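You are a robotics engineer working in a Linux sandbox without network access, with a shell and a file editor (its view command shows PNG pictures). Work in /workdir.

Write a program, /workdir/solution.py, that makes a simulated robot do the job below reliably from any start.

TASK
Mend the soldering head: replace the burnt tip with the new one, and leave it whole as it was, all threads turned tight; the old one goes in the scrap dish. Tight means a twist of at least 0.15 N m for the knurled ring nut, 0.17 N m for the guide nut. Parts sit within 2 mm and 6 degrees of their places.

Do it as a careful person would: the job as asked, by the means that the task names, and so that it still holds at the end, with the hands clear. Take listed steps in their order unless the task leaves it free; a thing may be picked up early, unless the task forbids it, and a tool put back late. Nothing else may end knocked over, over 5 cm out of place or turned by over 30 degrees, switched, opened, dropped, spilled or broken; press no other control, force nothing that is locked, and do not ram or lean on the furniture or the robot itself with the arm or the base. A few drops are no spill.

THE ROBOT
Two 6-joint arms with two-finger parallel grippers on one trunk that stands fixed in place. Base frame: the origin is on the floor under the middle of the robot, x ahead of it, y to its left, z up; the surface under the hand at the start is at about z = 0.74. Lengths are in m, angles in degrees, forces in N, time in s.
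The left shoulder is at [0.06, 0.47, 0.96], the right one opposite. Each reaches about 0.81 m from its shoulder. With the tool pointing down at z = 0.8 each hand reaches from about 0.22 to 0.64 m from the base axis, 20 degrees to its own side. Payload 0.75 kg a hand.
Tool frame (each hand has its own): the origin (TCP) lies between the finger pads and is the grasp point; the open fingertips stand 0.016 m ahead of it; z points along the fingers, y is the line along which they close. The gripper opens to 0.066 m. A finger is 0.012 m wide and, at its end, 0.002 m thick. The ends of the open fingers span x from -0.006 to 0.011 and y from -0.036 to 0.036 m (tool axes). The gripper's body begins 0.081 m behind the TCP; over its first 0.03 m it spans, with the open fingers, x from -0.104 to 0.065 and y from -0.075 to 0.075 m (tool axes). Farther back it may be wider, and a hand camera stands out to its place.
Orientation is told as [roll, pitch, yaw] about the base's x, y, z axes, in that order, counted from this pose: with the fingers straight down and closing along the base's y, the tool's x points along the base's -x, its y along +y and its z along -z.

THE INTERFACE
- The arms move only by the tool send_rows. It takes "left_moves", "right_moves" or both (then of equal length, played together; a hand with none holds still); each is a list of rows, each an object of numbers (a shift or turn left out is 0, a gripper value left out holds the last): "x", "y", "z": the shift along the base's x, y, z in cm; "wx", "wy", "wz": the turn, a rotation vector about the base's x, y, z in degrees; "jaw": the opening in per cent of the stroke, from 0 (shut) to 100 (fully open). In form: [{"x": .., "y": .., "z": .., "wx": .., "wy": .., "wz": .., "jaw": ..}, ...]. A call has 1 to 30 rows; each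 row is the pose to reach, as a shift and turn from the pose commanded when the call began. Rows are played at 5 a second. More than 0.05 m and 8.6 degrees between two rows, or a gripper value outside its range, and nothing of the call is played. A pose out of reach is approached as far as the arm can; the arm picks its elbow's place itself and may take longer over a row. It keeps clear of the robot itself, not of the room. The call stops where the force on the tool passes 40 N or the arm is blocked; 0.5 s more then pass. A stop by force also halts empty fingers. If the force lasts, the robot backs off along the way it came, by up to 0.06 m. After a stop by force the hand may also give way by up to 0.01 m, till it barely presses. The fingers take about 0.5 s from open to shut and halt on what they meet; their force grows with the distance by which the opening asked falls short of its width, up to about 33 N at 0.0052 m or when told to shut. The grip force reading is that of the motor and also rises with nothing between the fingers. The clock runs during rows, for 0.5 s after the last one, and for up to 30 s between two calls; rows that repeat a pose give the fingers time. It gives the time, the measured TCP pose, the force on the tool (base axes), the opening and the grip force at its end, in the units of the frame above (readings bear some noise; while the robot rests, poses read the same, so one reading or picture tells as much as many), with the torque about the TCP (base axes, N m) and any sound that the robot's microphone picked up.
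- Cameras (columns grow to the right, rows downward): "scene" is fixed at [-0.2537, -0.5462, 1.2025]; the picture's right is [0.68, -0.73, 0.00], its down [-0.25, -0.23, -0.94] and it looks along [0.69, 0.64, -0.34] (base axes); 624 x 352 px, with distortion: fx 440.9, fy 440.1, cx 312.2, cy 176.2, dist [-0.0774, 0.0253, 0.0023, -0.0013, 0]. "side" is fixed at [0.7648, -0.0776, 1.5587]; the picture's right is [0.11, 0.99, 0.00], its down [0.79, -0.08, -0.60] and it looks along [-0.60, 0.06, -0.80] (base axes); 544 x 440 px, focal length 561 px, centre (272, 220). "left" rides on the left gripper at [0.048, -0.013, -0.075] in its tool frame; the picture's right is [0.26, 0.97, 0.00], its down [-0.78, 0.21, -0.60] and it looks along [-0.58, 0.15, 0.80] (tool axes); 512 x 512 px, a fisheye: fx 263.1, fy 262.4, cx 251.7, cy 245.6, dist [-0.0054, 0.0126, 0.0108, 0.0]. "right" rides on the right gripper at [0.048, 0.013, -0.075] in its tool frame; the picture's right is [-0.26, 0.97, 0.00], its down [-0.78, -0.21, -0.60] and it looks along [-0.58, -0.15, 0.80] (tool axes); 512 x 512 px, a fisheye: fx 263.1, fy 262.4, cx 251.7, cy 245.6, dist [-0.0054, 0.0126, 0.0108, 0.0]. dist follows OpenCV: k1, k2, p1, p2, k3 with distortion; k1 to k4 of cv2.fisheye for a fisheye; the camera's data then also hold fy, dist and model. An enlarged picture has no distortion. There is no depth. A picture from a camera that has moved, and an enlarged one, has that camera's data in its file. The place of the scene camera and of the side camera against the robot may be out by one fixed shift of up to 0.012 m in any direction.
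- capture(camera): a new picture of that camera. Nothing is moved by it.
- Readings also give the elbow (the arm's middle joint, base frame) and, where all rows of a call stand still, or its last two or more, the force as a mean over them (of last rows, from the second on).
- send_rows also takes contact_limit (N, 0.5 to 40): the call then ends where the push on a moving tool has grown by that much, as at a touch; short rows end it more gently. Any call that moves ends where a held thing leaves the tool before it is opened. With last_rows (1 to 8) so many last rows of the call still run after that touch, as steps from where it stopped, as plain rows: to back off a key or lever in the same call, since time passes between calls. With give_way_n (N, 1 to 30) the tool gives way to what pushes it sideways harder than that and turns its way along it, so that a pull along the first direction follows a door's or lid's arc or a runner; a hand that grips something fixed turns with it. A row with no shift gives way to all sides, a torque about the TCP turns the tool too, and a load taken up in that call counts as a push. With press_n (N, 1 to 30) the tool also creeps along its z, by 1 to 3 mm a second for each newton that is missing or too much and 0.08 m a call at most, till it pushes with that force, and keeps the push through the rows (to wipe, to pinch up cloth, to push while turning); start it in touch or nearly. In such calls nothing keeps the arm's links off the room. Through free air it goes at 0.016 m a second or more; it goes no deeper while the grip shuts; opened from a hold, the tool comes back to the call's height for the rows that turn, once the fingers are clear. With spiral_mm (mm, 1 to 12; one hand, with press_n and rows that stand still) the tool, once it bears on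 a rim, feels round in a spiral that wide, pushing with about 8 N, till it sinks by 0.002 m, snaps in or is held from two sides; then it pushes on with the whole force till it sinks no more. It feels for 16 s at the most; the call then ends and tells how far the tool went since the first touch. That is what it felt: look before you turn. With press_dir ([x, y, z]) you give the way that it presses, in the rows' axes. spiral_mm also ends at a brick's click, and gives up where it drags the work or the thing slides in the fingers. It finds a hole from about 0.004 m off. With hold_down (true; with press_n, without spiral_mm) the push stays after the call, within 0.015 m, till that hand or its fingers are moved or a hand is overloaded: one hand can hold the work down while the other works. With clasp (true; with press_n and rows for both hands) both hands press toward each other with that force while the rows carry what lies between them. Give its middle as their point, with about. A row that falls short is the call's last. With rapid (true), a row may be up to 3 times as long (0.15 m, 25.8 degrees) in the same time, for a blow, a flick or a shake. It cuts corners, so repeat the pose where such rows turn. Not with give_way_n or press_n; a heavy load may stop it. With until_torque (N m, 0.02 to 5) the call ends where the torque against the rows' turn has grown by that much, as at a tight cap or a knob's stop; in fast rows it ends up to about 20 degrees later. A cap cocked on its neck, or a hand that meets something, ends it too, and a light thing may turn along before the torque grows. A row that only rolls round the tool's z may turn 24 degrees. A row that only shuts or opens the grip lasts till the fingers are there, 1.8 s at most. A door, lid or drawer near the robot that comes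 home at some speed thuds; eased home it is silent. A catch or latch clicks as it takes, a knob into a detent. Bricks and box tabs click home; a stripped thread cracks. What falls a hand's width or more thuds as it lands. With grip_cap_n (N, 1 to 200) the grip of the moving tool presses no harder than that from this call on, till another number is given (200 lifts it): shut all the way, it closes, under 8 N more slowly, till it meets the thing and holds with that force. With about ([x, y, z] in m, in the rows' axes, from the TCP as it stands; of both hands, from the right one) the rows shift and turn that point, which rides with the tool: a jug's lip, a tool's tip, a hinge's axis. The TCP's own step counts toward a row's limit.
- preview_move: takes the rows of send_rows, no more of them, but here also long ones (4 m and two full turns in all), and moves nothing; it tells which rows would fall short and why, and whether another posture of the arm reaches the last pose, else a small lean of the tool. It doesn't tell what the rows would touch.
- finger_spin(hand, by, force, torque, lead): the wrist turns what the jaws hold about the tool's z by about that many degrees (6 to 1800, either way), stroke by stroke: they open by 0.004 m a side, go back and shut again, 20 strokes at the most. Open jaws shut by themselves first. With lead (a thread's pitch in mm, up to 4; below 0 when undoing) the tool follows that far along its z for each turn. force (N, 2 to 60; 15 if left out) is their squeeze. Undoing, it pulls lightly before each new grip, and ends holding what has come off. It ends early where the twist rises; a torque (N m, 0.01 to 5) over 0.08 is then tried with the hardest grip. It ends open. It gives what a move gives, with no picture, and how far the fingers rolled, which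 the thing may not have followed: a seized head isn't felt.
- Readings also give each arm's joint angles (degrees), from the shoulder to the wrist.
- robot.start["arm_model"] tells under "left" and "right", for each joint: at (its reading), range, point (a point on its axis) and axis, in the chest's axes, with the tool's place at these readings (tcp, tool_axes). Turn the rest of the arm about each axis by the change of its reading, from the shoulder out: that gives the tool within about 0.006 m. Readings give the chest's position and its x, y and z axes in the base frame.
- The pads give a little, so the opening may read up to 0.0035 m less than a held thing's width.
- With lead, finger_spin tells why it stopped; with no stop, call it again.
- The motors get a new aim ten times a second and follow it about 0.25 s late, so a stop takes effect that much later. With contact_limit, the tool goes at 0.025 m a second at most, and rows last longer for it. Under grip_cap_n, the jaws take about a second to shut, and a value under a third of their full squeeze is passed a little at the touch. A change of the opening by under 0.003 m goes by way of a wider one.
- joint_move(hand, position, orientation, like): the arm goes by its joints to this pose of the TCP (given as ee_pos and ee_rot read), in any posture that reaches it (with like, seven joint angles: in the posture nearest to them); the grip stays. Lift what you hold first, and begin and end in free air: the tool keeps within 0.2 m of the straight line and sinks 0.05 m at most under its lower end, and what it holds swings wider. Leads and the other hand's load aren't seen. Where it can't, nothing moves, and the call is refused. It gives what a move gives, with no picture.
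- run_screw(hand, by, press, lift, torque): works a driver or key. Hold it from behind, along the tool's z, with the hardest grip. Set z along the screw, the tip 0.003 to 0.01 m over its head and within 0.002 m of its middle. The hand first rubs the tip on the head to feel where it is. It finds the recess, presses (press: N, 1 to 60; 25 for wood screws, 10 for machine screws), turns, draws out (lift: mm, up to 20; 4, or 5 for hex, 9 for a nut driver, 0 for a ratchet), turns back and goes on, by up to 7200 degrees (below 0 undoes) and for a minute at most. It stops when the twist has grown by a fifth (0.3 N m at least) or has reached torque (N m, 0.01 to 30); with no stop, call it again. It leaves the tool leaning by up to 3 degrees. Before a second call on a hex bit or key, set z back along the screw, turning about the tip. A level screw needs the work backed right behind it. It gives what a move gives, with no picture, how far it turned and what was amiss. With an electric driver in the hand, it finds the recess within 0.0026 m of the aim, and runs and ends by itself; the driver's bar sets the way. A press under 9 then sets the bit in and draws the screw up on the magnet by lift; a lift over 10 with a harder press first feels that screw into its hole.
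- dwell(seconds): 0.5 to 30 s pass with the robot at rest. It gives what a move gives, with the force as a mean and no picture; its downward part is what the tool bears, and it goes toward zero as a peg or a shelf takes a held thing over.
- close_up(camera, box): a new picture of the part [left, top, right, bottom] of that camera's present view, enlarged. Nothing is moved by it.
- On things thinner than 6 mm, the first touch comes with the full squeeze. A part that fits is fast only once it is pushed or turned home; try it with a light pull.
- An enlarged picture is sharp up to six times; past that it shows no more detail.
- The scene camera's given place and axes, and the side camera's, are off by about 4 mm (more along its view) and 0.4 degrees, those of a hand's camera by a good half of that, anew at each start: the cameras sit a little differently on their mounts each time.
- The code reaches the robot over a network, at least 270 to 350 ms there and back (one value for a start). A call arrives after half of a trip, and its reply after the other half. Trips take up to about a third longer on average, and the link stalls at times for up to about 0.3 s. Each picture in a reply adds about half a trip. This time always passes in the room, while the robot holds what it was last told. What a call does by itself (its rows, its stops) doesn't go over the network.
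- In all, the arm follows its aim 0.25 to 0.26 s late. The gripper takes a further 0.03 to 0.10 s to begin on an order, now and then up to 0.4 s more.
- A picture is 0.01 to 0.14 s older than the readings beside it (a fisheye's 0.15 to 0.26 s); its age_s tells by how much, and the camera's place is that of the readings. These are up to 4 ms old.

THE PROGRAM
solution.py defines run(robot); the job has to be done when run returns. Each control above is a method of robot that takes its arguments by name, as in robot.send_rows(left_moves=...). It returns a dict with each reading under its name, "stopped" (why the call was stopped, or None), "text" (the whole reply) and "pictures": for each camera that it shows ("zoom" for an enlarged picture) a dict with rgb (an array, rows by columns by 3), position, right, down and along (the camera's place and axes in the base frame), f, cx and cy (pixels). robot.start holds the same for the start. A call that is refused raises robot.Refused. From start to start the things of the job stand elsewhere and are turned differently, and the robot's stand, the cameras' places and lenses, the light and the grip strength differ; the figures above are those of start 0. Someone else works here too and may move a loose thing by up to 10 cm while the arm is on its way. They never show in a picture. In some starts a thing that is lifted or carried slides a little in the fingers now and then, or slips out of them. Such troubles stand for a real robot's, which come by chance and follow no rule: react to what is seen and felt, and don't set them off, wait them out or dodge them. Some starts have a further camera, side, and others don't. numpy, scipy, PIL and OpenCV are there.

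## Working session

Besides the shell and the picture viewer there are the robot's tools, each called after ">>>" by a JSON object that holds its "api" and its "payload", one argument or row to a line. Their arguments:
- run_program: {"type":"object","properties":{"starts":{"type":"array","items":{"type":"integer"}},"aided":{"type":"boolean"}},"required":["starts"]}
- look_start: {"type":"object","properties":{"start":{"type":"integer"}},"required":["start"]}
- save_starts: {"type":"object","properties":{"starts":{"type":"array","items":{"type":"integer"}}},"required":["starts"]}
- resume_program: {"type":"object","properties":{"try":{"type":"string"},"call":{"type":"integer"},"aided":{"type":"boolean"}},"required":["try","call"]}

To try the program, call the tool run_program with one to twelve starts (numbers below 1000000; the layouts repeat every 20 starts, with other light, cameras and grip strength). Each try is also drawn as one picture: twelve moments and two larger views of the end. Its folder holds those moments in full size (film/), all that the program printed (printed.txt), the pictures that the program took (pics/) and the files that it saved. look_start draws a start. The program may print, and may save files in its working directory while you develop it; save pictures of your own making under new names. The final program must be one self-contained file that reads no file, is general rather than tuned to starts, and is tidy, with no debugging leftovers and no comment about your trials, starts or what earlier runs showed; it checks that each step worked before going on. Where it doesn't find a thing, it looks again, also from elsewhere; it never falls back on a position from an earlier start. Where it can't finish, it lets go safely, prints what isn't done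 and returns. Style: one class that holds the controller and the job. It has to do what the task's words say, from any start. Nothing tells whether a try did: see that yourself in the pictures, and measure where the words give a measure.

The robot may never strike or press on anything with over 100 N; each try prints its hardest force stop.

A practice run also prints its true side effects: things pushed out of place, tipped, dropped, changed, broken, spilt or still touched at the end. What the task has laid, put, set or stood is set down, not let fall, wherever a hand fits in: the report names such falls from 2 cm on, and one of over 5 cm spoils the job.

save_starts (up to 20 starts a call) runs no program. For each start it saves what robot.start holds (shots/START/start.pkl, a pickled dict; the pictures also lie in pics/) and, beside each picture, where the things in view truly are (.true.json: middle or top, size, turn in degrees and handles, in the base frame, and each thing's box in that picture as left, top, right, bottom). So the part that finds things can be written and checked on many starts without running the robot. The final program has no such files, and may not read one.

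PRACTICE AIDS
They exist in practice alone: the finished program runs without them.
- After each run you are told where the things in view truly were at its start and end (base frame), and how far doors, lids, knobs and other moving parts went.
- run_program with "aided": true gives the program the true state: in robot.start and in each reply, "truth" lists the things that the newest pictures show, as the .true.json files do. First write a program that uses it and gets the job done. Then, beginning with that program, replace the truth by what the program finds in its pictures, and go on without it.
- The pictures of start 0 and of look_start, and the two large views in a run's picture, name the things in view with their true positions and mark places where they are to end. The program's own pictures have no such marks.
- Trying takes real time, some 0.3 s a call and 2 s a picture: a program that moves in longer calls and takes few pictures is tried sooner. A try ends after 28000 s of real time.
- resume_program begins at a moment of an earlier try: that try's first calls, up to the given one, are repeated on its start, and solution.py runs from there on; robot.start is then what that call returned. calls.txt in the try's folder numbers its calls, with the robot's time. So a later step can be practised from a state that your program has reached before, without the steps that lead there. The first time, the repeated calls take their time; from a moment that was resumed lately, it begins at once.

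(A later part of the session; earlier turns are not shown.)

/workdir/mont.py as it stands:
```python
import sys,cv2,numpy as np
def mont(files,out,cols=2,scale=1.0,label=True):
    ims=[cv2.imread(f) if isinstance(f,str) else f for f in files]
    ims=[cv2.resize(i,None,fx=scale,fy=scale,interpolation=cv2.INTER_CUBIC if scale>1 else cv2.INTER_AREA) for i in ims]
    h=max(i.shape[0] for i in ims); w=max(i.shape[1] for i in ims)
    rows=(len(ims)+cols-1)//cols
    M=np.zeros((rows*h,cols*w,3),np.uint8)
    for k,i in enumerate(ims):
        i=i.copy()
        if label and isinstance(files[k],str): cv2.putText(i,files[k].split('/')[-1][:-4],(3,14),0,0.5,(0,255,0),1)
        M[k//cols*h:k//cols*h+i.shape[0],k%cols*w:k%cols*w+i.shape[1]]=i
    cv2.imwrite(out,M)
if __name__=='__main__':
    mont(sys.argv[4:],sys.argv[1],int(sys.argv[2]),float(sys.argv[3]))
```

```bash
cd /workdir; sed -n 255,430p src/job.py
```

```text
    def room_aside(self, part, place):
        """How far the axis of a part, at a place of the board's frame, is from the loose things."""
        axis = apply(place, lattice((0,), (0, part.hold[1]), np.linspace(5, part.height, 4)))
        return self.room_for(part, axis, (self.stand, self.dish, *self.parts))

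    def shelves(self, part, rest=UPRIGHT, heading=0):
        """Sites on the board, a part's own first, that are free for it to be set down at."""
        sites = []
        for spot in dict.fromkeys((part.shelf, *SPARE_SHELVES)):
            place = resting(spot, self.floor_under(spot), heading, rest)
            if rest is UPRIGHT:
                places = [place] if part.headings else spun(place)
            else:
                places = spun(place @ pose(-part.middle), (0, 180))
            if self.room_aside(part, places[0]) > 18:
                sites.append(Record(frame=self.board, places=places, ledges=(), across=2.0, play=5,
                                    entry=9 * (len(self.with_rider(part)) - 1)))
        return sites

    def stopovers(self, part, wanted):
        """Where a part can wait for a new grip, upright or lying, so that it can be brought on from there."""
        rest = UPRIGHT if part.headings else part.falls[0]
        turned = [site for heading in (180, 135, 225, 90, 270, 45, 315) for site in self.shelves(part, rest, heading)]
        for site in self.shelves(part) + turned:
            takes = self.takes(part, self.where(self.board) @ site.places[0])
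            if any(self.best_take(part, takes, onward) for onward in wanted):
                yield site

    # ------------------------------------------------------------ getting there

    def overhead(self, arm, goal):
        """Tool pose over `goal` at which the hand and its load pass over the kit."""
        points = np.r_[finger_points(arm.gap), GRIPPER_BODY]
        if arm.load:
            points = np.r_[points, apply(arm.load.place, lattice((-12, 12), (-12, 12), (-9, arm.load.height)))]
        return raised(goal, max(OVERHEAD - apply(goal, points)[:, 2].min(), 0))

    def rise(self, arm):
        self.regain_aim(arm)
        above = self.overhead(arm, self.where(arm))
        if above[2, 3] > self.where(arm)[2, 3] + 6:
            self.glide(arm, above, 130)

    def park(self, arm):
        if not arm.parked:
            self.rise(arm)
            self.swing_to(arm, PARKED)
            arm.parked = True

    def travel(self, arm, goal):
        """Takes the hand, above everything, to the place over `goal`; the other arm makes way."""
        for other in self.arms:
            if other is not arm:
                self.park(other)
        arm.parked = False
        self.rise(arm)
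        self.sweep(arm, self.overhead(arm, goal))

    def reach_round(self, arm, part, goal):
        """Brings the open fingers round a part; `goal()` tells the tool pose as it is known by now."""
        hover, opening = part.height - part.hold[2] + 17, self.gaps_for(part, inverse(self.where(part)) @ goal())[1]
        self.travel(arm, goal())
        self.look(arm)
        self.glide(arm, raised(goal(), hover), 130, max(opening, 25))
        if not self.inspect(self.look(arm), part):
            raise Trouble(f"the {part.name} is not where it was", part)
        self.settle(arm, self.leant(arm, raised(goal(), hover - 3)), 1.5, height=5)
        self.glide(arm, goal(), 40, opening)
        self.settle(arm, goal(), 0.6)

    # ------------------------------------------------------------ carrying

    def lose(self, arm):
        part, arm.load = arm.load, None
        self.attach(part, self.board)
        raise Trouble(f"the {part.name} left the fingers", part)

    def take(self, part, arm, grip):
        """Grips a part and draws it off its seat; a nut that still holds is unscrewed further."""
        width, opening = self.gaps_for(part, grip)
        self.reach_round(arm, part, lambda: self.off_floor(self.where(part) @ grip, width))
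        self.set_gap(arm, 0, part.squeeze)
        if abs(arm.gap - width) > 2:
            self.set_gap(arm, opening)
            raise Trouble(f"the fingers did not close on the {part.name}", part)
        seat, place = part.parent, part.place
        self.attach(part, arm)
        self.loosen(part, (0.4, 0.4, 0.4, 1, 1.5, 1), self.where(arm) @ pose(8 * EZ))
        arm.load, part.as_taken, start = part, part.place, self.where(arm)
        if self.ring_nut.parent is part:
            self.assume(self.ring_nut, part, inverse(part.home) @ self.ring_nut.home, (0.2, 0.2, 0.2, 1.5, 1.5, 0))
        self.glide(arm, raised(start, 22), 35)
        if arm.force[2] < -6.3:
            self.glide(arm, start, 30, free=False)
            self.let_go(arm, seat)
            self.expect(part, seat, place, (0.5, 0.5, 0.5, 1, 1, 0))
            for nut in self.with_rider(part):
                if nut.thread and seat is self.stand:
                    self.unscrew(nut)
            raise Trouble(f"the {part.name} was stuck")
        if part.ledges[0] > 14:
            self.glide(arm, raised(start, part.ledges[0] + 8), 60)

    def let_go(self, arm, support):
        part, arm.load = arm.load, None
        opening = self.gaps_for(part, inverse(part.place))[1]
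        self.attach(part, support)
        self.set_gap(arm, opening)

    def turned(self, part, before):
        """Whether a held part now sits askew to an earlier pose in the fingers."""
        return np.linalg.norm(swing(before[:3, 2], part.place[:3, 2])) > 8

    def see_load(self, arm, whole):
        """Sees how the load has slid or turned in the fingers, unless it shows no more than its end."""
        part, before = arm.load, arm.load.place
        place = inverse(arm.camera.place) @ part.place
        if len(outline(whole, place, part.solids, self.in_the_way(whole, part)).points) < 26:
            return
        for spread, proof in zip(PLAY_IN_FINGERS, (CERTAIN, PLAIN, 0)):
            self.loosen(part, spread, self.where(arm) @ pose(8 * EZ))
            if self.inspect(whole, part, proof):
                break
        else:
            raise Trouble(f"the {part.name} is not seen in the fingers")
        if self.turned(part, before):
            raise Trouble(f"the {part.name} has turned in the fingers")

    def look_at(self, arm, site):
        """Looks at the kit and the load, and makes sure of the dish if that is the site."""
        view = self.look(arm)
        self.see_load(arm, view)
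        if site.frame is self.dish:
            self.loosen(self.dish, (2, 2, 0.5, 1, 1, 2))
            outlined = self.observe(view, self.dish)
            if len(self.not_red_in_dish(view)) > (0.2 if outlined else 0.065) * len(DISH_MOUTH):
                raise Trouble("the scrap dish is not where it was", self.dish)

    def line_up(self, arm, goal, site):
        """Holds the load at `goal()`, by pictures of both the load and the site."""
        part = arm.load
        for _ in range(3):
            self.look_at(arm, site)
            far = self.miss(arm, goal(), part.place[:3, 3])
            self.settle(arm, goal(), site.across, part.place[:3, 3])
            if np.linalg.norm(far[:2]) < 5 and np.linalg.norm(far[3:]) < 3:
                return

    def slide_on(self, arm, goal, site):
        """Lowers the load past its ledges; tells whether it got down.

        Where it catches, it is slid back over the middle, still pressing, and then feels round in a spiral.
        """
        foot = arm.load.place[:3, 3]
        height = lambda: -self.miss(arm, goal(0), foot)[2]
        for ledge in site.ledges:
            if height() > ledge - 2.5:
                self.glide(arm, goal(max(ledge - 7, -1.5)), 25, free=False)
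            if height() > ledge - 2.5:
                centred = self.joints_for(arm, goal(height()), arm.joints)
                self.send(arm, [] if centred is None else [arm.aim + centred - arm.joints])
            if height() > ledge - 2.5:
                self.send(arm, [arm.aim] * 3, press_n=4, spiral_mm=3, press_dir=[0, 0, -1])
                self.regain_aim(arm)
                self.loosen(self.stand, (0.5, 0.5, 0, 0, 0, 0.3))
            if height() > ledge - 2.5 or np.linalg.norm(self.miss(arm, goal(0), foot)[:2]) > 5:
                return False
        for depth in (1.5, 2.5):
            if height() > 0.8:
                self.glide(arm, goal(-depth), 35, free=False)
        return height() < site.play

    def put(self, arm, site, spot):
        """Sets the load down at a spot of a site."""
        part = arm.load
```

```bash
cd /workdir; cat src/vision.py; cat src/kit.py; cat src/main.py; cat dev.py
```

```text
# ---------------------------------------------------------------- pictures

def view_of(picture):
    """A picture with its lens; points are given to it in the camera's own axes."""
    rgb = np.asarray(picture["rgb"], np.float32)
    axes = np.array([picture["right"], picture["down"], picture["along"]], float).T
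    told = pose(np.array(picture["position"]) * 1000, Rotation.from_matrix(axes).as_matrix())
    return Record(rgb=rgb, smooth=cv2.GaussianBlur(rgb, (0, 0), 0.7), told=told, maps={},
                  of_interest=np.ones(rgb.shape[:2], np.uint8),
                  grain=0.7 if picture.get("model") else 1.0,
                  size=np.array(rgb.shape[1::-1]), model=picture.get("model"), dist=picture.get("dist"),
                  focal=np.array([picture["f"], picture.get("fy", picture["f"])]),
                  centre=np.array([picture["cx"], picture["cy"]]) - 0.5)


def project(view, points):
    """Pixels of points in camera axes; what lies behind the lens goes far outside."""
    points = np.asarray(points, float)
    flat, depth = points[..., :2], points[..., 2:]
    k = view.dist
    if view.model == "fisheye":
        radius = np.maximum(np.linalg.norm(flat, axis=-1, keepdims=True), 1e-9)
        angle = np.arctan2(radius, depth)
        a2 = angle * angle
        plane = flat / radius * angle * (1 + a2 * (k[0] + a2 * (k[1] + a2 * (k[2] + a2 * k[3]))))
    else:
        plane = flat / np.maximum(depth, 1e-3)
    return np.clip(plane * view.focal + view.centre, -1e4, 1e4)


def in_picture(view, pixels, margin=3):
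    """Which pixels lie in the usable part of a picture."""
    good = ((pixels > margin) & (pixels < view.size - 1 - margin)).all(-1)
    if view.model == "fisheye":
        good &= np.linalg.norm(pixels - view.centre, axis=-1) < 1.02 * view.focal[0]
    return good


def in_sight(view, points, others):
    """Indices of the points, in camera axes, that are in the picture and behind none of the (pose, solids) pairs."""
    keep = np.flatnonzero(in_picture(view, project(view, points)))
    for place, solids in others:
        into = inverse(place)
        keep = keep[~hidden(apply(into, points[keep]), into[:3, 3], solids)]
    return keep


def outline(view, place, solids, others=(), spacing=4.0):
    """Visible edge points of solids whose frame has the pose `place` in camera axes.

    `others` are (pose, solids) pairs of things that may stand in front of them.
    """
    eye = inverse(place)[:3, 3]
    lines = lines_of(solids, eye)
    span = lines[:, 1] - lines[:, 0]
    near = unit(lines - eye)
    seen = np.linalg.norm(near[:, 1] - near[:, 0], axis=1) * view.focal[0] / spacing
    marks = np.r_[0, np.cumsum(np.minimum(seen, 300))]
    steps = np.arange(0.5, marks[-1])
    line = np.searchsorted(marks, steps) - 1
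    share = (steps - marks[line]) / (marks[line + 1] - marks[line])
    points = lines[line, 0] + span[line] * share[:, None]
    keep = in_sight(view, apply(place, points), [(place, solids), *others])
    points, line = points[keep], line[keep]
    pixels, tangents = project(view, apply(place, points)), unit(span[line])
    along = unit(project(view, apply(place, points + 0.1 * tangents)) - pixels)
    return Record(points=points, tangents=tangents, pixels=pixels, normals=along[:, ::-1] * [1, -1])


def thinned(edge, most=120):
    few = slice(None, None, 1 + len(edge.points) // most)
    return Record(**{name: values[few] for name, values in vars(edge).items()})


def find_edges(view, edge, reach, count=4):
    """For each outline point, the offsets and strengths of the best picture edges across it."""
    offsets = np.arange(-reach - 1.0, reach + 1.01, 0.5)
    across = edge.pixels[:, None] + offsets[None, :, None] * edge.normals[:, None]
    along = (edge.normals[:, ::-1] * [1, -1])[:, None]
    colours = sum(cv2.remap(view.smooth, (across + side * along).astype(np.float32), None, cv2.INTER_CUBIC,
                            borderMode=cv2.BORDER_REPLICATE) for side in (-1.3, 0, 1.3)) / 3
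    slope = np.linalg.norm(colours[:, 2:] - colours[:, :-2], axis=2) / math.sqrt(3)
    before, middle, after = slope[:, :-2], slope[:, 1:-1], slope[:, 2:]
    peaks = np.where((middle >= before) & (middle > after) & in_picture(view, across[:, 2:-2], 1), middle, 0)
    fine = offsets[2:-2] + 0.25 * (after - before) / np.maximum(2 * middle - before - after, 1e-3)
    best = np.argsort(-peaks, axis=1)[:, :count]
    return np.take_along_axis(fine, best, 1), np.take_along_axis(peaks, best, 1)


def match(misses, strengths, blur):
    """Expected miss and trust of each outline point, given the picture edges near it."""
    vote = np.minimum(np.maximum(strengths - 1.5, 0), 14) * np.exp(-0.5 * (misses / blur) ** 2)
    total = vote.sum(1)
    return (vote * misses).sum(1) / np.maximum(total, 1e-9), total / (total + 3.0)


def fit_pose(view, start, expected, doubt, body, others):
    """Pose in camera axes, near `start`, at which a body's outline lies on the picture's edges.

    `doubt` is the covariance of the body's shift and turn, in its own axes, around `expected`.
    """
    place, stiffness = start, np.linalg.inv(doubt)
    nudges = np.r_[np.zeros((1, 6)), np.eye(6) * 0.01]
    for blur in (2.5, 1.5, 1.0, view.grain, view.grain):
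        edge = outline(view, place, body.solids, others, max(3.0, 1.5 * blur))
        if len(edge.points) < 8:
            return Record(place=place, agreement=0.0, points=len(edge.points), doubt=doubt)
        offsets, strengths = find_edges(view, edge, math.ceil(2.5 * blur))
        for _ in range(4):
            moved = np.array([((project(view, apply(near, edge.points)) - edge.pixels) * edge.normals).sum(1)
                              for near in stepped(place, nudges, body.middle)])
            slopes = (moved[1:] - moved[0]).T / 0.01
            miss, trust = match(offsets - moved[0][:, None], strengths, blur)
            weighted = slopes.T * trust / (4 * blur ** 2)
            information = stiffness + weighted @ slopes
            step = np.linalg.solve(information, weighted @ miss - stiffness @ offset(expected, place, body.middle))
            place = place @ about(body.middle, step[3:], step[:3])
    return Record(place=place, agreement=np.mean(trust * (np.abs(miss) < 1.2 * blur)), points=len(miss),
                  doubt=np.linalg.inv(information))


def edge_maps(view, blur):
    """For eight directions, how much edge of that direction lies near each pixel."""
    if not view.maps:
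        dx = cv2.Sobel(view.smooth, cv2.CV_32F, 1, 0) / 8
        dy = cv2.Sobel(view.smooth, cv2.CV_32F, 0, 1) / 8
        xx, yy, xy = (dx * dx).mean(2), (dy * dy).mean(2), (dx * dy).mean(2)
        strength = np.clip((np.sqrt(xx + yy) - 2.0) / 5.0, 0, 1) * view.of_interest
        doubled = np.arctan2(2 * xy, xx - yy)
        fits = (np.maximum(np.cos(doubled - np.float32(k * np.pi / 4)), 0) for k in range(8))
        view.maps[0] = [strength * (fit * fit * fit - 0.21) for fit in fits]
    if blur not in view.maps:
        view.maps[blur] = np.array([cv2.GaussianBlur(sharp, (0, 0), blur) for sharp in view.maps[0]])
    return view.maps[blur]


def overlook(view, things):
    """Keeps the outlines of known things, (pose, solids) pairs, out of a view's edge maps."""
    for place, solids in things:
        for u, v in outline(view, place, solids, things, 3).pixels:
            cv2.circle(view.of_interest, (round(u), round(v)), 3, 0, -1)


def edge_scores(view, blur, places, edge):
    """How well edge points agree with the picture for each of many poses in camera axes."""
    maps, scores = edge_maps(view, blur), []
    for chunk in np.array_split(places, 1 + len(places) * len(edge.points) // 100000):
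        turns = chunk[:, :3, :3].transpose(0, 2, 1)
        spots = edge.points @ turns + chunk[:, None, :3, 3]
        pixels = project(view, spots)
        along = project(view, spots + edge.tangents @ turns) - pixels
        direction = np.rint(np.arctan2(-along[..., 0], along[..., 1]) * 8 / np.pi).astype(int) % 8
        at = np.rint(np.clip(pixels, 0, view.size - 1)).astype(int)
        scores.append((maps[direction, at[..., 1], at[..., 0]] * in_picture(view, pixels)).sum(1))
    return np.concatenate(scores)


def track(view, expected, doubt, body, others):
    """Finds a body near its expected pose: by trying poses within the doubt, then by fitting."""
    edge = outline(view, expected, body.solids, others, 6)
    if len(edge.points) < 6:
        return Record(place=expected, agreement=0.0, points=0, doubt=doubt)
    edge = thinned(edge)
    root = np.linalg.cholesky(doubt).T
    shifts = [project(view, apply(near, edge.points)) - edge.pixels for near in stepped(expected, root, body.middle)]
    spread = math.sqrt(np.square((shifts * edge.normals).sum(2)).sum(0).mean())
    random, best, scale = np.random.default_rng(0), np.zeros((1, 6)), 1.3
    while spread * scale > 2.5:
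        count = 2500 if spread * scale > 8 else 600
        tried = np.r_[best, best[random.integers(len(best), size=count)] + scale * random.normal(size=(count, 6))]
        blur = 5 if spread * scale > 16 else 3 if spread * scale > 6 else 2
        scores = edge_scores(view, blur, stepped(expected, tried @ root, body.middle), edge)
        scores -= 0.01 * scores.max() * np.square(tried).sum(1)
        best, scale = tried[np.argsort(-scores)[:8]], scale * 0.35
    start = stepped(expected, best[:1] @ root, body.middle)[0]
    return fit_pose(view, start, expected, doubt, body, others)


def search(view, back, places, tile, step, spread, body, others):
    """Fits, the best first, of a body that lies near one of the places, each standing for a level square tile.

    `back` leads from the axes of the places, in which the body's `spread` is told, to those of the camera.
    """
    across = np.arange(-tile / 2, tile / 2, step) + step / 2
    shifts = np.array([back @ pose(shift) for shift in lattice(across, across)])
    found = []
    for place in places:
        edge = outline(view, back @ place, body.solids, others, 6)
        if len(edge.points) > 10:
            few = thinned(edge)
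            scores = edge_scores(view, 3, shifts @ place, few) * math.sqrt(len(edge.points)) / len(few.points)
            into = adjoint(pose(turn=place[:3, :3].T))
            found.append((scores.max(), shifts[scores.argmax()] @ place, into @ np.diag(np.square(spread)) @ into.T))
    found.sort(key=lambda candidate: -candidate[0])
    fits = [track(view, place, doubt, body, others) for _, place, doubt in found[:8]]
    return sorted(fits, key=lambda fit: -fit.agreement * fit.points ** 0.25)


def looks_red(view, pixels):
    at = np.rint(np.clip(pixels, 0, view.size - 1)).astype(int)
    red, green, blue = np.moveaxis(view.smooth[at[..., 1], at[..., 0]], -1, 0)
    return (red - 2 * green + blue > 0.13 * (red + green + blue)) & (red > 1.25 * blue + 10) & in_picture(view, pixels)


def red_patch(view, back, around, reach=320, step=2):
    """Pose and sides of the largest red rectangle on the level plane through a point."""
    across = np.arange(-reach, reach, step)
    mask = looks_red(view, project(view, apply(back, around + lattice(across, across))).reshape(len(across), -1, 2))
    mask = cv2.morphologyEx(mask.astype(np.uint8), cv2.MORPH_OPEN, np.ones((2, 2), np.uint8))
    contours = cv2.findContours(mask, cv2.RETR_EXTERNAL, cv2.CHAIN_APPROX_SIMPLE)[0]
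    if not contours:
        return None
    middle, sides, angle = cv2.minAreaRect(max(contours, key=cv2.contourArea))
    place = pose(around + np.r_[np.array(middle) * step - reach, 0], (angle + 90 * (sides[0] < sides[1])) * EZ)
    return Record(place=place, sides=np.sort(sides)[::-1] * step)


# ---------------------------------------------------------------- the kit and the hand
# The board and the stand have their origin on the floor, under the soldering head's axis.

STUD = np.array([0.0, -70.0, 0.0])
HOLDER = np.array([72.0, 165.0, 0.0])
NEW_TIP_BLOCK = np.array([50.0, -180.0, 0.0])
TABLE_TOP, BOARD_TOP = 740.0, 748.0
NEW_TIP_SEAT = pose(NEW_TIP_BLOCK + BOARD_TOP * EZ)
UPRIGHT = (0, 0)
SPARE_SHELVES = ((60, 215), (-28, 125), (-70, -125), (0, -135), (-60, -215), (0, -245), (75, 115))
OVERHEAD = 925.0    # what moves above this height passes over the whole kit


def block_with_hole(at, radius):
    return [box((at[0] - 20, at[0] + 20), (at[1] - 20, at[1] + 20), (BOARD_TOP, 762)),
            lathe([], [(radius, 762)], at)]


BOARD = [
    box((-109.8, 109.8), (-279.7, 240), (TABLE_TOP, BOARD_TOP), 1.1),
    box((-90.4, 34.4), (110.1, 220.2), (BOARD_TOP, 750.8)),      # pad
    *block_with_hole(HOLDER, 8.3),
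    *block_with_hole(NEW_TIP_BLOCK, 6.7),
]
STAND = [
    box((-54, 54), (-83.9, 83.9), (BOARD_TOP, 761.6), 1.0),      # base
    box((-18.95, 18.95), (-24.7, 24.7), (757, 804), 1.25),       # body of the head
    box((19.35, 26.8), (-29.7, 29.7), (761, 775.5)),             # rails
    box((-26.8, -19.35), (-29.7, 29.7), (761, 775.5)),
    box((-7.75, 7.75), (-79.75, -25), (777.7, 793.6)),           # arm and post of the guide
    box((-7.75, 7.75), (-79.75, -46.35), (793, 847.8)),
    lathe([(9, 804), (9, 818), (5.85, 818), (5.85, 830), (5, 830), (5, 832), (2, 832), (2, 856.6), (1.3, 857.4)],
          [(9, 804), (9, 818), (5, 832)]),                       # collar, thread and heater rod
    lathe([(3, 848), (3, 869), (2, 870)], [(3, 848), (2, 870)], STUD),
    lathe([(2, 848), (2, 854.5), (1, 856)], [(2, 848), (1, 856)], (0, -52, 0)),    # dowel pin
]

# Each loose part has its origin in the middle of its foot.
TIP = [lathe([(6.1, 0.2), (6.1, 1.6), (4.5, 2), (4.5, 44.2), (3.45, 50.6), (0.9, 60)], [(6.1, 0.2)])]
SLEEVE = [lathe([(7.6, 0.2), (7.6, 1.6), (6.2, 2), (6.2, 35.6), (4.8, 36)],
                [(7.6, 0.2), (6.2, 2), (6.2, 35.6), (4.8, 36)])]
RING_NUT = [lathe([(13.1, 0.8), (13.1, 11), (13, 11), (13, 16), (12.5, 16.5)],
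                  [(13.1, 0.8), (12.5, 16.5), (6.55, 16.5)])]
GUIDE_NUT = [lathe([(6.9, 0), (6.9, 5.4), (12.5, 5.4), (12.5, 13.5), (11.8, 14)],
                   [(12.5, 5.4), (12.5, 13.5), (3.33, 14.05)])]
WIRE = [(0, 28.8, 34), (0, 28.8, 52.8), (0, 32.8, 56.6), (0, 46.4, 58.4), (0, 66.7, 48.1)]
GUIDE = [box((-9, 9), (-12, 32), (0, 10)), box((-9, 9), (25.7, 32), (9, 34)),
         lathe([], [(2.3, 10)], (0, 18.1, 0)), lathe([], [(3.3, 10)]),
         *(rod(a, b, 1.6) for a, b in zip(WIRE, WIRE[1:]))]
DISH = [box((-46, 46), (-30, 30), (0, 4), creases=False),
        *(box((-48, 48), (y - 1.8, y + 1.8), (1, 19), 1.0) for y in (-32.5, 32.5)),
        *(box((x - 1.8, x + 1.8), (-32, 32), (1, 19), 1.0) for x in (-48.3, 48.3))]
DISH_MOUTH = lattice(range(-42, 43, 2), range(-26, 27, 2), (18,))
# The stretch of the table on which things are sought; behind it is the space in which the leaflet stands.
TABLE_FRONT, LEAFLET_FRONT = -220.0, 125.0
SURROUNDINGS = [box((-900, 900), (-900, 900), (600, TABLE_TOP)),
                box((LEAFLET_FRONT, 500), (-400, 400), (TABLE_TOP, 1005), top=((284, 500), (-400, 400)))]
# Points on the gripper's body, its camera and the wrist, in the tool frame.
GRIPPER_BODY = np.r_[lattice(np.linspace(-104, 65, 12), np.linspace(-75, 75, 11), (-81, -111)),
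                     lattice((35, 62), (-25, 0, 25), (-70,)), lattice((-50, 50), (-50, 50), (-160, -230))]
WRIST = np.array([0.0, 0.0, -200.0])


def resting(spot, floor, heading, rest):
    """Pose of a part on a level floor; `rest` is the tilt of its axis and the height of its origin."""
    return pose((spot[0], spot[1], floor + rest[1]), heading * EZ) @ pose(turn=rest[0] * EY)


def fingers(gap, back=-25.0):
    """The two finger wedges in the tool frame, from their tips to `back`."""
    share = (16 - back) / 41
    x = (-1.9 - 14.6 * share, 8.0 + 7.9 * share)
    y = np.array([-0.1 + 4.1 * share, 1.7 + 18.7 * share]) + gap / 2
    return [box(x, side * y, (back, 16), top=((-1.9, 8.0), side * (gap / 2 + np.array([-0.1, 1.7]))), creases=False)
            for side in (1, -1)]


def finger_points(gap):
    edges = np.concatenate([finger.edges for finger in fingers(gap, -80)])
    return np.linspace(edges[:, 0], edges[:, 1], 13).reshape(-1, 3)


def pointing(heading, lean=0.0):
    """Tool axes with the fingers down, closing across `heading` and leaning out along it."""
    return (pose(turn=heading * EZ) @ pose(turn=-lean * EY))[:3, :3] @ np.diag([-1.0, 1.0, -1.0])


def run(robot):
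    SolderingHeadRepair(robot).run()
import pickle,os,time,glob,traceback
np.set_printoptions(linewidth=200,suppress=True,precision=2)
COLS=[(0,255,0),(0,0,255),(255,0,255),(0,255,255),(255,255,0),(0,128,255),(255,255,255)]
def draw(view,items,scale=1):
    im=cv2.resize(np.clip(view.rgb,0,255).astype(np.uint8)[:,:,::-1],None,fx=scale,fy=scale,interpolation=cv2.INTER_CUBIC)
    for (place,solids,others),col in zip(items,COLS*5):
        e=outline(view,place,solids,others,7)
        for u in e.pixels: cv2.circle(im,tuple(int(x) for x in np.rint(((u+0.5)*scale-0.5)*16)),9,col,-1,cv2.LINE_AA,4)
    return im
LOG=open('log.txt','w',buffering=1)
def log(*a):print(*a,file=LOG)
class Spy:
    def __init__(s,robot,n=0): s.r=robot;s.n=n;s.start=robot.start;s.Refused=robot.Refused;s.truth={};s.last=robot.start;s.note(robot.start)
    def note(s,r):
        for t in r.get('truth') or []:
            if 'centre' in t:s.truth[t['name']]=dict(t,n=s.n)
    def __getattr__(s,k):
        f=getattr(s.r,k)
        def g(**a):
            s.n+=1;r=f(**a);s.note(r)
            if 't' in r:s.last=r
            if r.get('stopped'):log('  STOP',s.n,k,r['stopped'])
            if 'out of reach' in r['text']:log('  SHORT',s.n,[l for l in r['text'].split('\n') if 'out of reach' in l])
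            if 'spiral_mm' in a:log('  SPIRAL',s.n,r['text'][:400].replace('\n',' | '))
            for l in r['text'].split('\n'):
                if 'sound' in l.lower() or 'heard' in l.lower():log('  SOUND',s.n,l)
            return r
        return g
MODELS={'board':'BOARD','stand':'STAND','guide nut':'GUIDE_NUT','wire guide':'GUIDE','ring nut':'RING_NUT','sleeve':'SLEEVE','burnt tip':'TIP','new tip':'TIP','scrap dish':'DISH'}
TRUE={'stand':'service stand','ring nut':'knurled ring nut','sleeve':'tip sleeve','board':'brown kit board'}
class Dev(SolderingHeadRepair):
    pictures=True;stop_at=99;first=0
    def __init__(s,robot):
        super().__init__(Spy(robot));s.shown=None
    @classmethod
    def resume(cls,robot,path):
        s=cls.__new__(cls);d,n=pickle.load(open(path,'rb'));vars(s).update(d);s.robot=Spy(robot,n);s.shown=None
        fresh=SolderingHeadRepair(Record(start=pickle.load(open('/workdir/shots/0/start.pkl','rb'))))
        for f,g in zip(s.frames,fresh.frames):
            if f.name in MODELS:vars(f).update({k:v for k,v in vars(g).items() if k not in('parent','place')})
        if s.ring_nut.parent is s.stand and path.endswith('state_5.pkl'):s.attach(s.ring_nut,s.sleeve)
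        return s
    def mark(s,name):
        s.flush();s.sense(s.robot.dwell(seconds=0.5))
        pickle.dump(({k:v for k,v in vars(s).items() if k not in('robot','shown')},s.robot.n),open(f'state_{name}.pkl','wb'));log('MARK',name,s.robot.n,'t',s.robot.last['t'],'wall',time.strftime('%X'))
    def attempt(s,name,step):
        k=([n for n,_ in s.steps()]+[name]).index(name)
        if k<s.first:return True
        if s.stop_at<=k<13:return False
        if 0<k<13:s.mark(k)
        log('=====',k,name)
        def logged():
            try:step()
            except Exception as e:
                log('!!!!! TROUBLE',s.robot.n,repr(e),[f'{f.name}:{f.lineno}' for f in traceback.extract_tb(e.__traceback__)][1:]);raise
        ok=super().attempt(name,logged);s.flush();return ok
    def tr(s,f):
        t=s.robot.truth.get(TRUE.get(f.name,f.name));b=s.robot.truth.get('brown kit board')
        if t is None or b is None:return ''
        o=np.array(b['centre'])*[1000,1000,0]+[0,20,0]
        return f"TRUE[{t['n']}] {np.array(t['centre'])*1000-o} yaw {t['yaw']} tilt {t['tilt']}"
    def est(s,f):
        p=inverse(s.where(s.board))@s.where(f);return f"{apply(p,getattr(f,'height',0)/2*EZ)} z {p[:2,2]*57.3} yaw {heading_of(p):.1f}"
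    def flush(s):
        if s.shown and s.pictures:
            view,n,th,poses,tag=s.shown
            cv2.imwrite(f'd{n:04d}_{tag}.jpg',draw(view,[(p,so,[t for t in th if t[0] is not p]) for p,so in th]),[1,88])
            pickle.dump(dict(view={k:(cv2.imencode('.png',v.astype(np.uint8))[1] if k=='rgb' else v) for k,v in vars(view).items() if k not in('arm','maps','smooth','fit','of_interest')},poses=poses,gaps={a.name:a.gap for a in s.arms},arm=view.arm.name,truth=dict(s.robot.truth)),open(f'v{n:04d}.pkl','wb'))
        s.shown=None
    def keep(s,view,tag):
        if s.shown and s.shown[0] is not view:s.flush()
        b=inverse(s.where(view.arm.camera))
        s.shown=(view,view.n,s.in_the_way(view,None),{f.name:b@s.where(f) for f in s.frames},tag)
    def noted(s,arm,picture):
        v=super().noted(arm,picture);v.n=s.robot.n if s.robot.n else 9000+s.arms.index(arm);s.keep(v,arm.name[0]+('w' if v.model else 'z'));return v
    def observe(s,view,body,*a,**k):
        t=time.process_time();p=inverse(s.where(view.arm.camera))@s.where(body)
        ok=super().observe(view,body,*a,**k);f=view.fit
        log(f'{s.robot.n:4d} obs {view.arm.name[0]}{"w" if view.model else "z"} {body.name:10s}','ok ' if ok else 'NO ','ag %.2f n %d sur %.1f'%(f.agreement,f.points,f.surprise),offset(p,f.place,body.middle),'%.1fs'%(time.process_time()-t),*((s.est(body),s.tr(body)) if not body.large and not body.chain else ()))
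        s.keep(view,view.arm.name[0]+('w' if view.model else 'z'));return ok
    def state(s,arm,tag=''):
        h=inverse(s.where(s.board))@s.where(arm);log(f'{s.robot.n:4d} {tag:8s} {arm.name[0]} tcp',h[:3,3],'z',h[:2,2]*57.3,'hd %.1f gap %.1f'%(wrap(heading_of(h)+180),arm.gap),'F',arm.force,'M',arm.torque,'q',np.round(arm.joints),'g',s.robot.last.get(arm.name+'_gripper_force'))
    def settle(s,arm,goal,across,point=(0,0,10),height=1.6):
        n=s.robot.n;m=s.miss(arm,goal,point);super().settle(arm,goal,across,point,height);log(f'{s.robot.n:4d} settle {across} calls {s.robot.n-n}',m,'->',s.miss(arm,goal,point))
    def glide(s,arm,goal,speed=100.0,gap=None,free=True):
        z=s.where(arm)[2,3];super().glide(arm,goal,speed,gap,free)
        if not free or speed!=30 or goal[2,3]>z+8:s.state(arm,'glide');log('        miss',s.miss(arm,s.leant(arm,goal),(0,0,10))[:3])
    def follow(s,arm,path,gap=None,free=True):
        s.fol=(free,path[-1].copy(),arm.lags.copy())
        try:super().follow(arm,path,gap,free)
        finally:s.fol=None
    def send(s,arm,aims,gaps=None,**o):
        q,a=arm.joints.copy(),arm.aim.copy()
        try:return super().send(arm,aims,gaps,**o)
        finally:
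            if getattr(s,'fol',None):
                with open('lag.pkl','ab') as f:pickle.dump(dict(n=s.robot.n,arm=arm.name,q0=q,a0=a,aims=np.array(aims),q=arm.joints,fol=s.fol,load=arm.load and arm.load.name,F=arm.force),f)
    def sweep(s,arm,*a,**k):super().sweep(arm,*a,**k);s.state(arm,'sweep')
    def set_gap(s,arm,*a):super().set_gap(arm,*a);s.state(arm,'gap')
    def twist(s,arm):
        t=super().twist(arm);log(f'{s.robot.n:4d} twist %.3f roll %.1f aim %.1f'%(t,arm.joints[5],arm.aim[5]));return t
    def takes(s,part,place):
        t=time.process_time();r=super().takes(part,place);log('TAKES',part.name,len(r),'%.1fs'%(time.process_time()-t));return r
    def take(s,part,arm,grip):
        g=s.where(part)@grip;log('PLAN',part.name,arm.name,'lean %.0f tool %.0f side %.0f'%(lean_of(grip),lean_of(g),57.3*g[2,1]));super().take(part,arm,grip)
    def put(s,arm,site,spot):
        log('PLAN put',site.frame.name,spot[:3,3],'tilt %.0f tool %.0f'%(tilt_of(spot),lean_of(s.where(site.frame)@spot@inverse(arm.load.place))));super().put(arm,site,spot)
    def plan_turning(s,nut,way):
        r=super().plan_turning(nut,way);log('PLAN turn',nut.name,r[0].name,'lean %.1f hd %.0f'%(lean_of(r[1]),heading_of(r[1])));return r
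    def find_again(s,thing):
        log('FIND',s.robot.n,thing.name)
        try:super().find_again(thing)
        except Exception as e:log('!!!!! TROUBLE',s.robot.n,repr(e));raise
        log('FOUND',s.robot.n,thing.name,thing.parent.name,s.est(thing),'tilt %.0f'%tilt_of(thing.place),s.tr(thing))
_search=search
def search(view,back,places,tile,*a):
    t=time.process_time();f=_search(view,back,places,tile,*a)
    log('search %.1fs'%(time.process_time()-t),*['%.2f/%d%s t%.0f'%(x.agreement,x.points,np.round((inverse(back)@x.place)[:3,3]),tilt_of(inverse(back)@x.place)) for x in f[:4]]);return f
```

```bash
cd /workdir; ls runs/039_start126 | grep lz | tail -20 | tr '\n' ' '; python mont.py v/a.png 2 1 runs/039_start126/d0164_lz.jpg runs/039_start135/d0078_lz.jpg
```

```text
d0190_lz.jpg d0191_lz.jpg d0194_lz.jpg d0195_lz.jpg d0196_lz.jpg d0199_lz.jpg d0200_lz.jpg d0201_lz.jpg d0204_lz.jpg d0205_lz.jpg d0206_lz.jpg d0209_lz.jpg d0210_lz.jpg d0211_lz.jpg d0214_lz.jpg d0215_lz.jpg d0216_lz.jpg d0219_lz.jpg d0220_lz.jpg d0221_lz.jpg 
```

View /workdir/v/a.png

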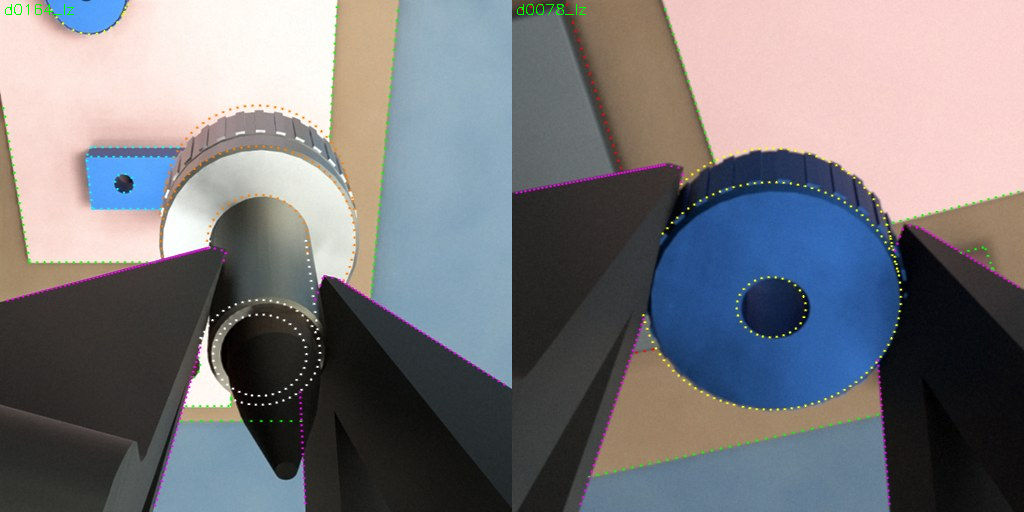

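```bash
cd /workdir; grep -n "ring nut .*NO\|TROUBLE\|FOUND\|FIND\|=====" runs/039_start130/log.txt | cut -c1-220 | head -80
```

```text
1:===== 0 find the kit
12:===== 1 unscrew the guide nut
63:===== 2 take off the guide nut
105:===== 3 take off the wire guide
149:===== 4 unscrew the ring nut
160: 114 obs lz ring nut   NO  ag 0.43 n 428 sur 2.3 [-0.04  0.08  1.05  0.11  0.12  0.01] 0.1s [ -4.97  -5.38 833.  ] z [0. 0.] yaw 4.1 TRUE[114] [ -5.  -5. 833.] yaw -86.0 tilt 0
161:!!!!! TROUBLE 114 Trouble('the ring nut is not where it was') ['<lambda>:1638', 'unscrew:1560', 'reach_round:1310']
162:FIND 114 ring nut
170:FOUND 119 ring nut stand [ -4.97  -5.11 834.73] z [-0.08 -0.01] yaw 4.1 tilt 0 TRUE[119] [ -5.  -5. 833.] yaw -86.0 tilt 0
179: 124 obs lz ring nut   NO  ag 0.44 n 427 sur 3.1 [ 0.34 -0.04  0.06  0.14  1.36  0.  ] 0.1s [ -4.96  -5.15 834.73] z [-0.07 -0.02] yaw 4.1 TRUE[124] [ -5.  -5. 833.] yaw -86.0 tilt 0
180:!!!!! TROUBLE 124 Trouble('the ring nut is not where it was') ['<lambda>:1638', 'unscrew:1560', 'reach_round:1310']
181:FIND 124 ring nut
189:FOUND 129 ring nut stand [ -5.15  -5.18 834.66] z [-0.16 -0.04] yaw 4.1 tilt 0 TRUE[129] [ -5.  -5. 833.] yaw -86.0 tilt 0
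198: 134 obs lz ring nut   NO  ag 0.42 n 429 sur 1.5 [ 0.45  0.01  0.09  0.04  0.3  -0.01] 0.1s [ -5.14  -5.22 834.65] z [-0.16 -0.05] yaw 4.2 TRUE[134] [ -5.  -5. 833.] yaw -86.0 tilt 0
199:!!!!! TROUBLE 134 Trouble('the ring nut is not where it was') ['<lambda>:1638', 'unscrew:1560', 'reach_round:1310']
200:FIND 134 ring nut
208:FOUND 139 ring nut stand [ -5.13  -5.36 834.59] z [-0.14 -0.13] yaw 4.2 tilt 0 TRUE[139] [ -5.  -5. 833.] yaw -86.0 tilt 0
243:===== 5 take off the sleeve and the ring nut
289:!!!!! TROUBLE 208 Trouble('the sleeve was stuck') ['bare_tip:1481', 'shelve:1477', 'carry:1455', 'take:1797', 'take:1344']
307:!!!!! TROUBLE 217 Trouble('the sleeve left the fingers') ['bare_tip:1481', 'shelve:1477', 'carry:1455', 'take:1797', 'take:1336', 'glide:1778', 'glide:867', 'follow:1782', 'follow:850', 'send:1786', 'send:832', 'lose
308:FIND 217 sleeve
310:!!!!! TROUBLE 218 Trouble('the left arm was stopped in row 6 (left hand): the held thing left the tool; the commanded pose is now the measured one')
311:FIND 218 sleeve
317:FOUND 223 sleeve stand [ -4.82  -5.69 852.05] z [ 0.63 -0.51] yaw 4.3 tilt 1 TRUE[223] [ -4.  -5. 852.] yaw -93.0 tilt 0
363:===== 6 scrap the burnt tip
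416:===== 7 fit the new tip
464:===== 8 fit the sleeve and the ring nut
514:===== 9 tighten the ring nut
563:===== 10 fit the wire guide
609:===== 11 fit the guide nut
651:===== 12 tighten the guide nut
714:===== 13 take the hand away
717:===== 13 take the hand away
```

```bash
cd /workdir; cat t28.py; echo ------; cat t30.py
```

```text
import glob,re,collections,numpy as np
D=collections.defaultdict(list)
for f in sorted(glob.glob('runs/03[346]_*/log.txt')):
    held=False;last=None
    for l in open(f):
        if l.startswith('PLAN put'):held=True
        if ' gap ' in l[:12] or 'TROUBLE' in l:held=False
        m=re.match(r'\s*(\d+) obs .z (.{10}) (ok |NO ) ag (\S+) n (\d+) sur (\S+)',l)
        if m and held:D[m[2]].append((float(m[4]),int(m[5]),float(m[6]),m[3],f[5:17],m[1]))
for k,v in D.items():
    a=np.array([x[0] for x in v]);n=np.array([x[1] for x in v])
    print(k,len(v),'ag pct',np.percentile(a,[0,2,10,50,90]).round(2),'n',np.percentile(n,[0,2,10,50,90]))
    for x in sorted(v)[:8]:print('    ',x)
    print('   few',[x for x in sorted(v,key=lambda x:x[1])[:8]])
------
import glob,re,collections,numpy as np
D=collections.defaultdict(list)
for f in sorted(glob.glob('runs/03[1-6]_*/log.txt')):
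    step=0
    for l in open(f):
        if l.startswith('====='):step=int(l.split()[1])
        if l.startswith('FIND'):step=-1
        m=re.match(r'\s*(\d+) obs .z (.{10}) (ok |NO ) ag (\S+) n (\d+) sur (\S+)',l)
        if m and step in(1,4,9,12):D[step,m[2]].append((float(m[4]),int(m[5]),float(m[6]),m[3],f[5:17],m[1]))
for k,v in D.items():
    a=np.array([x[0] for x in v]);n=np.array([x[1] for x in v]);s=np.array([x[2] for x in v])
    print(k,len(v),'ag pct',np.percentile(a,[0,2,10,50,90]).round(2),'n',np.percentile(n,[0,2,10,50,90]),'sur',np.percentile(s,[50,90,99,100]))
    for x in [x for x in sorted(v) if x[3]=='NO '][:12]:print('    ',x)
```

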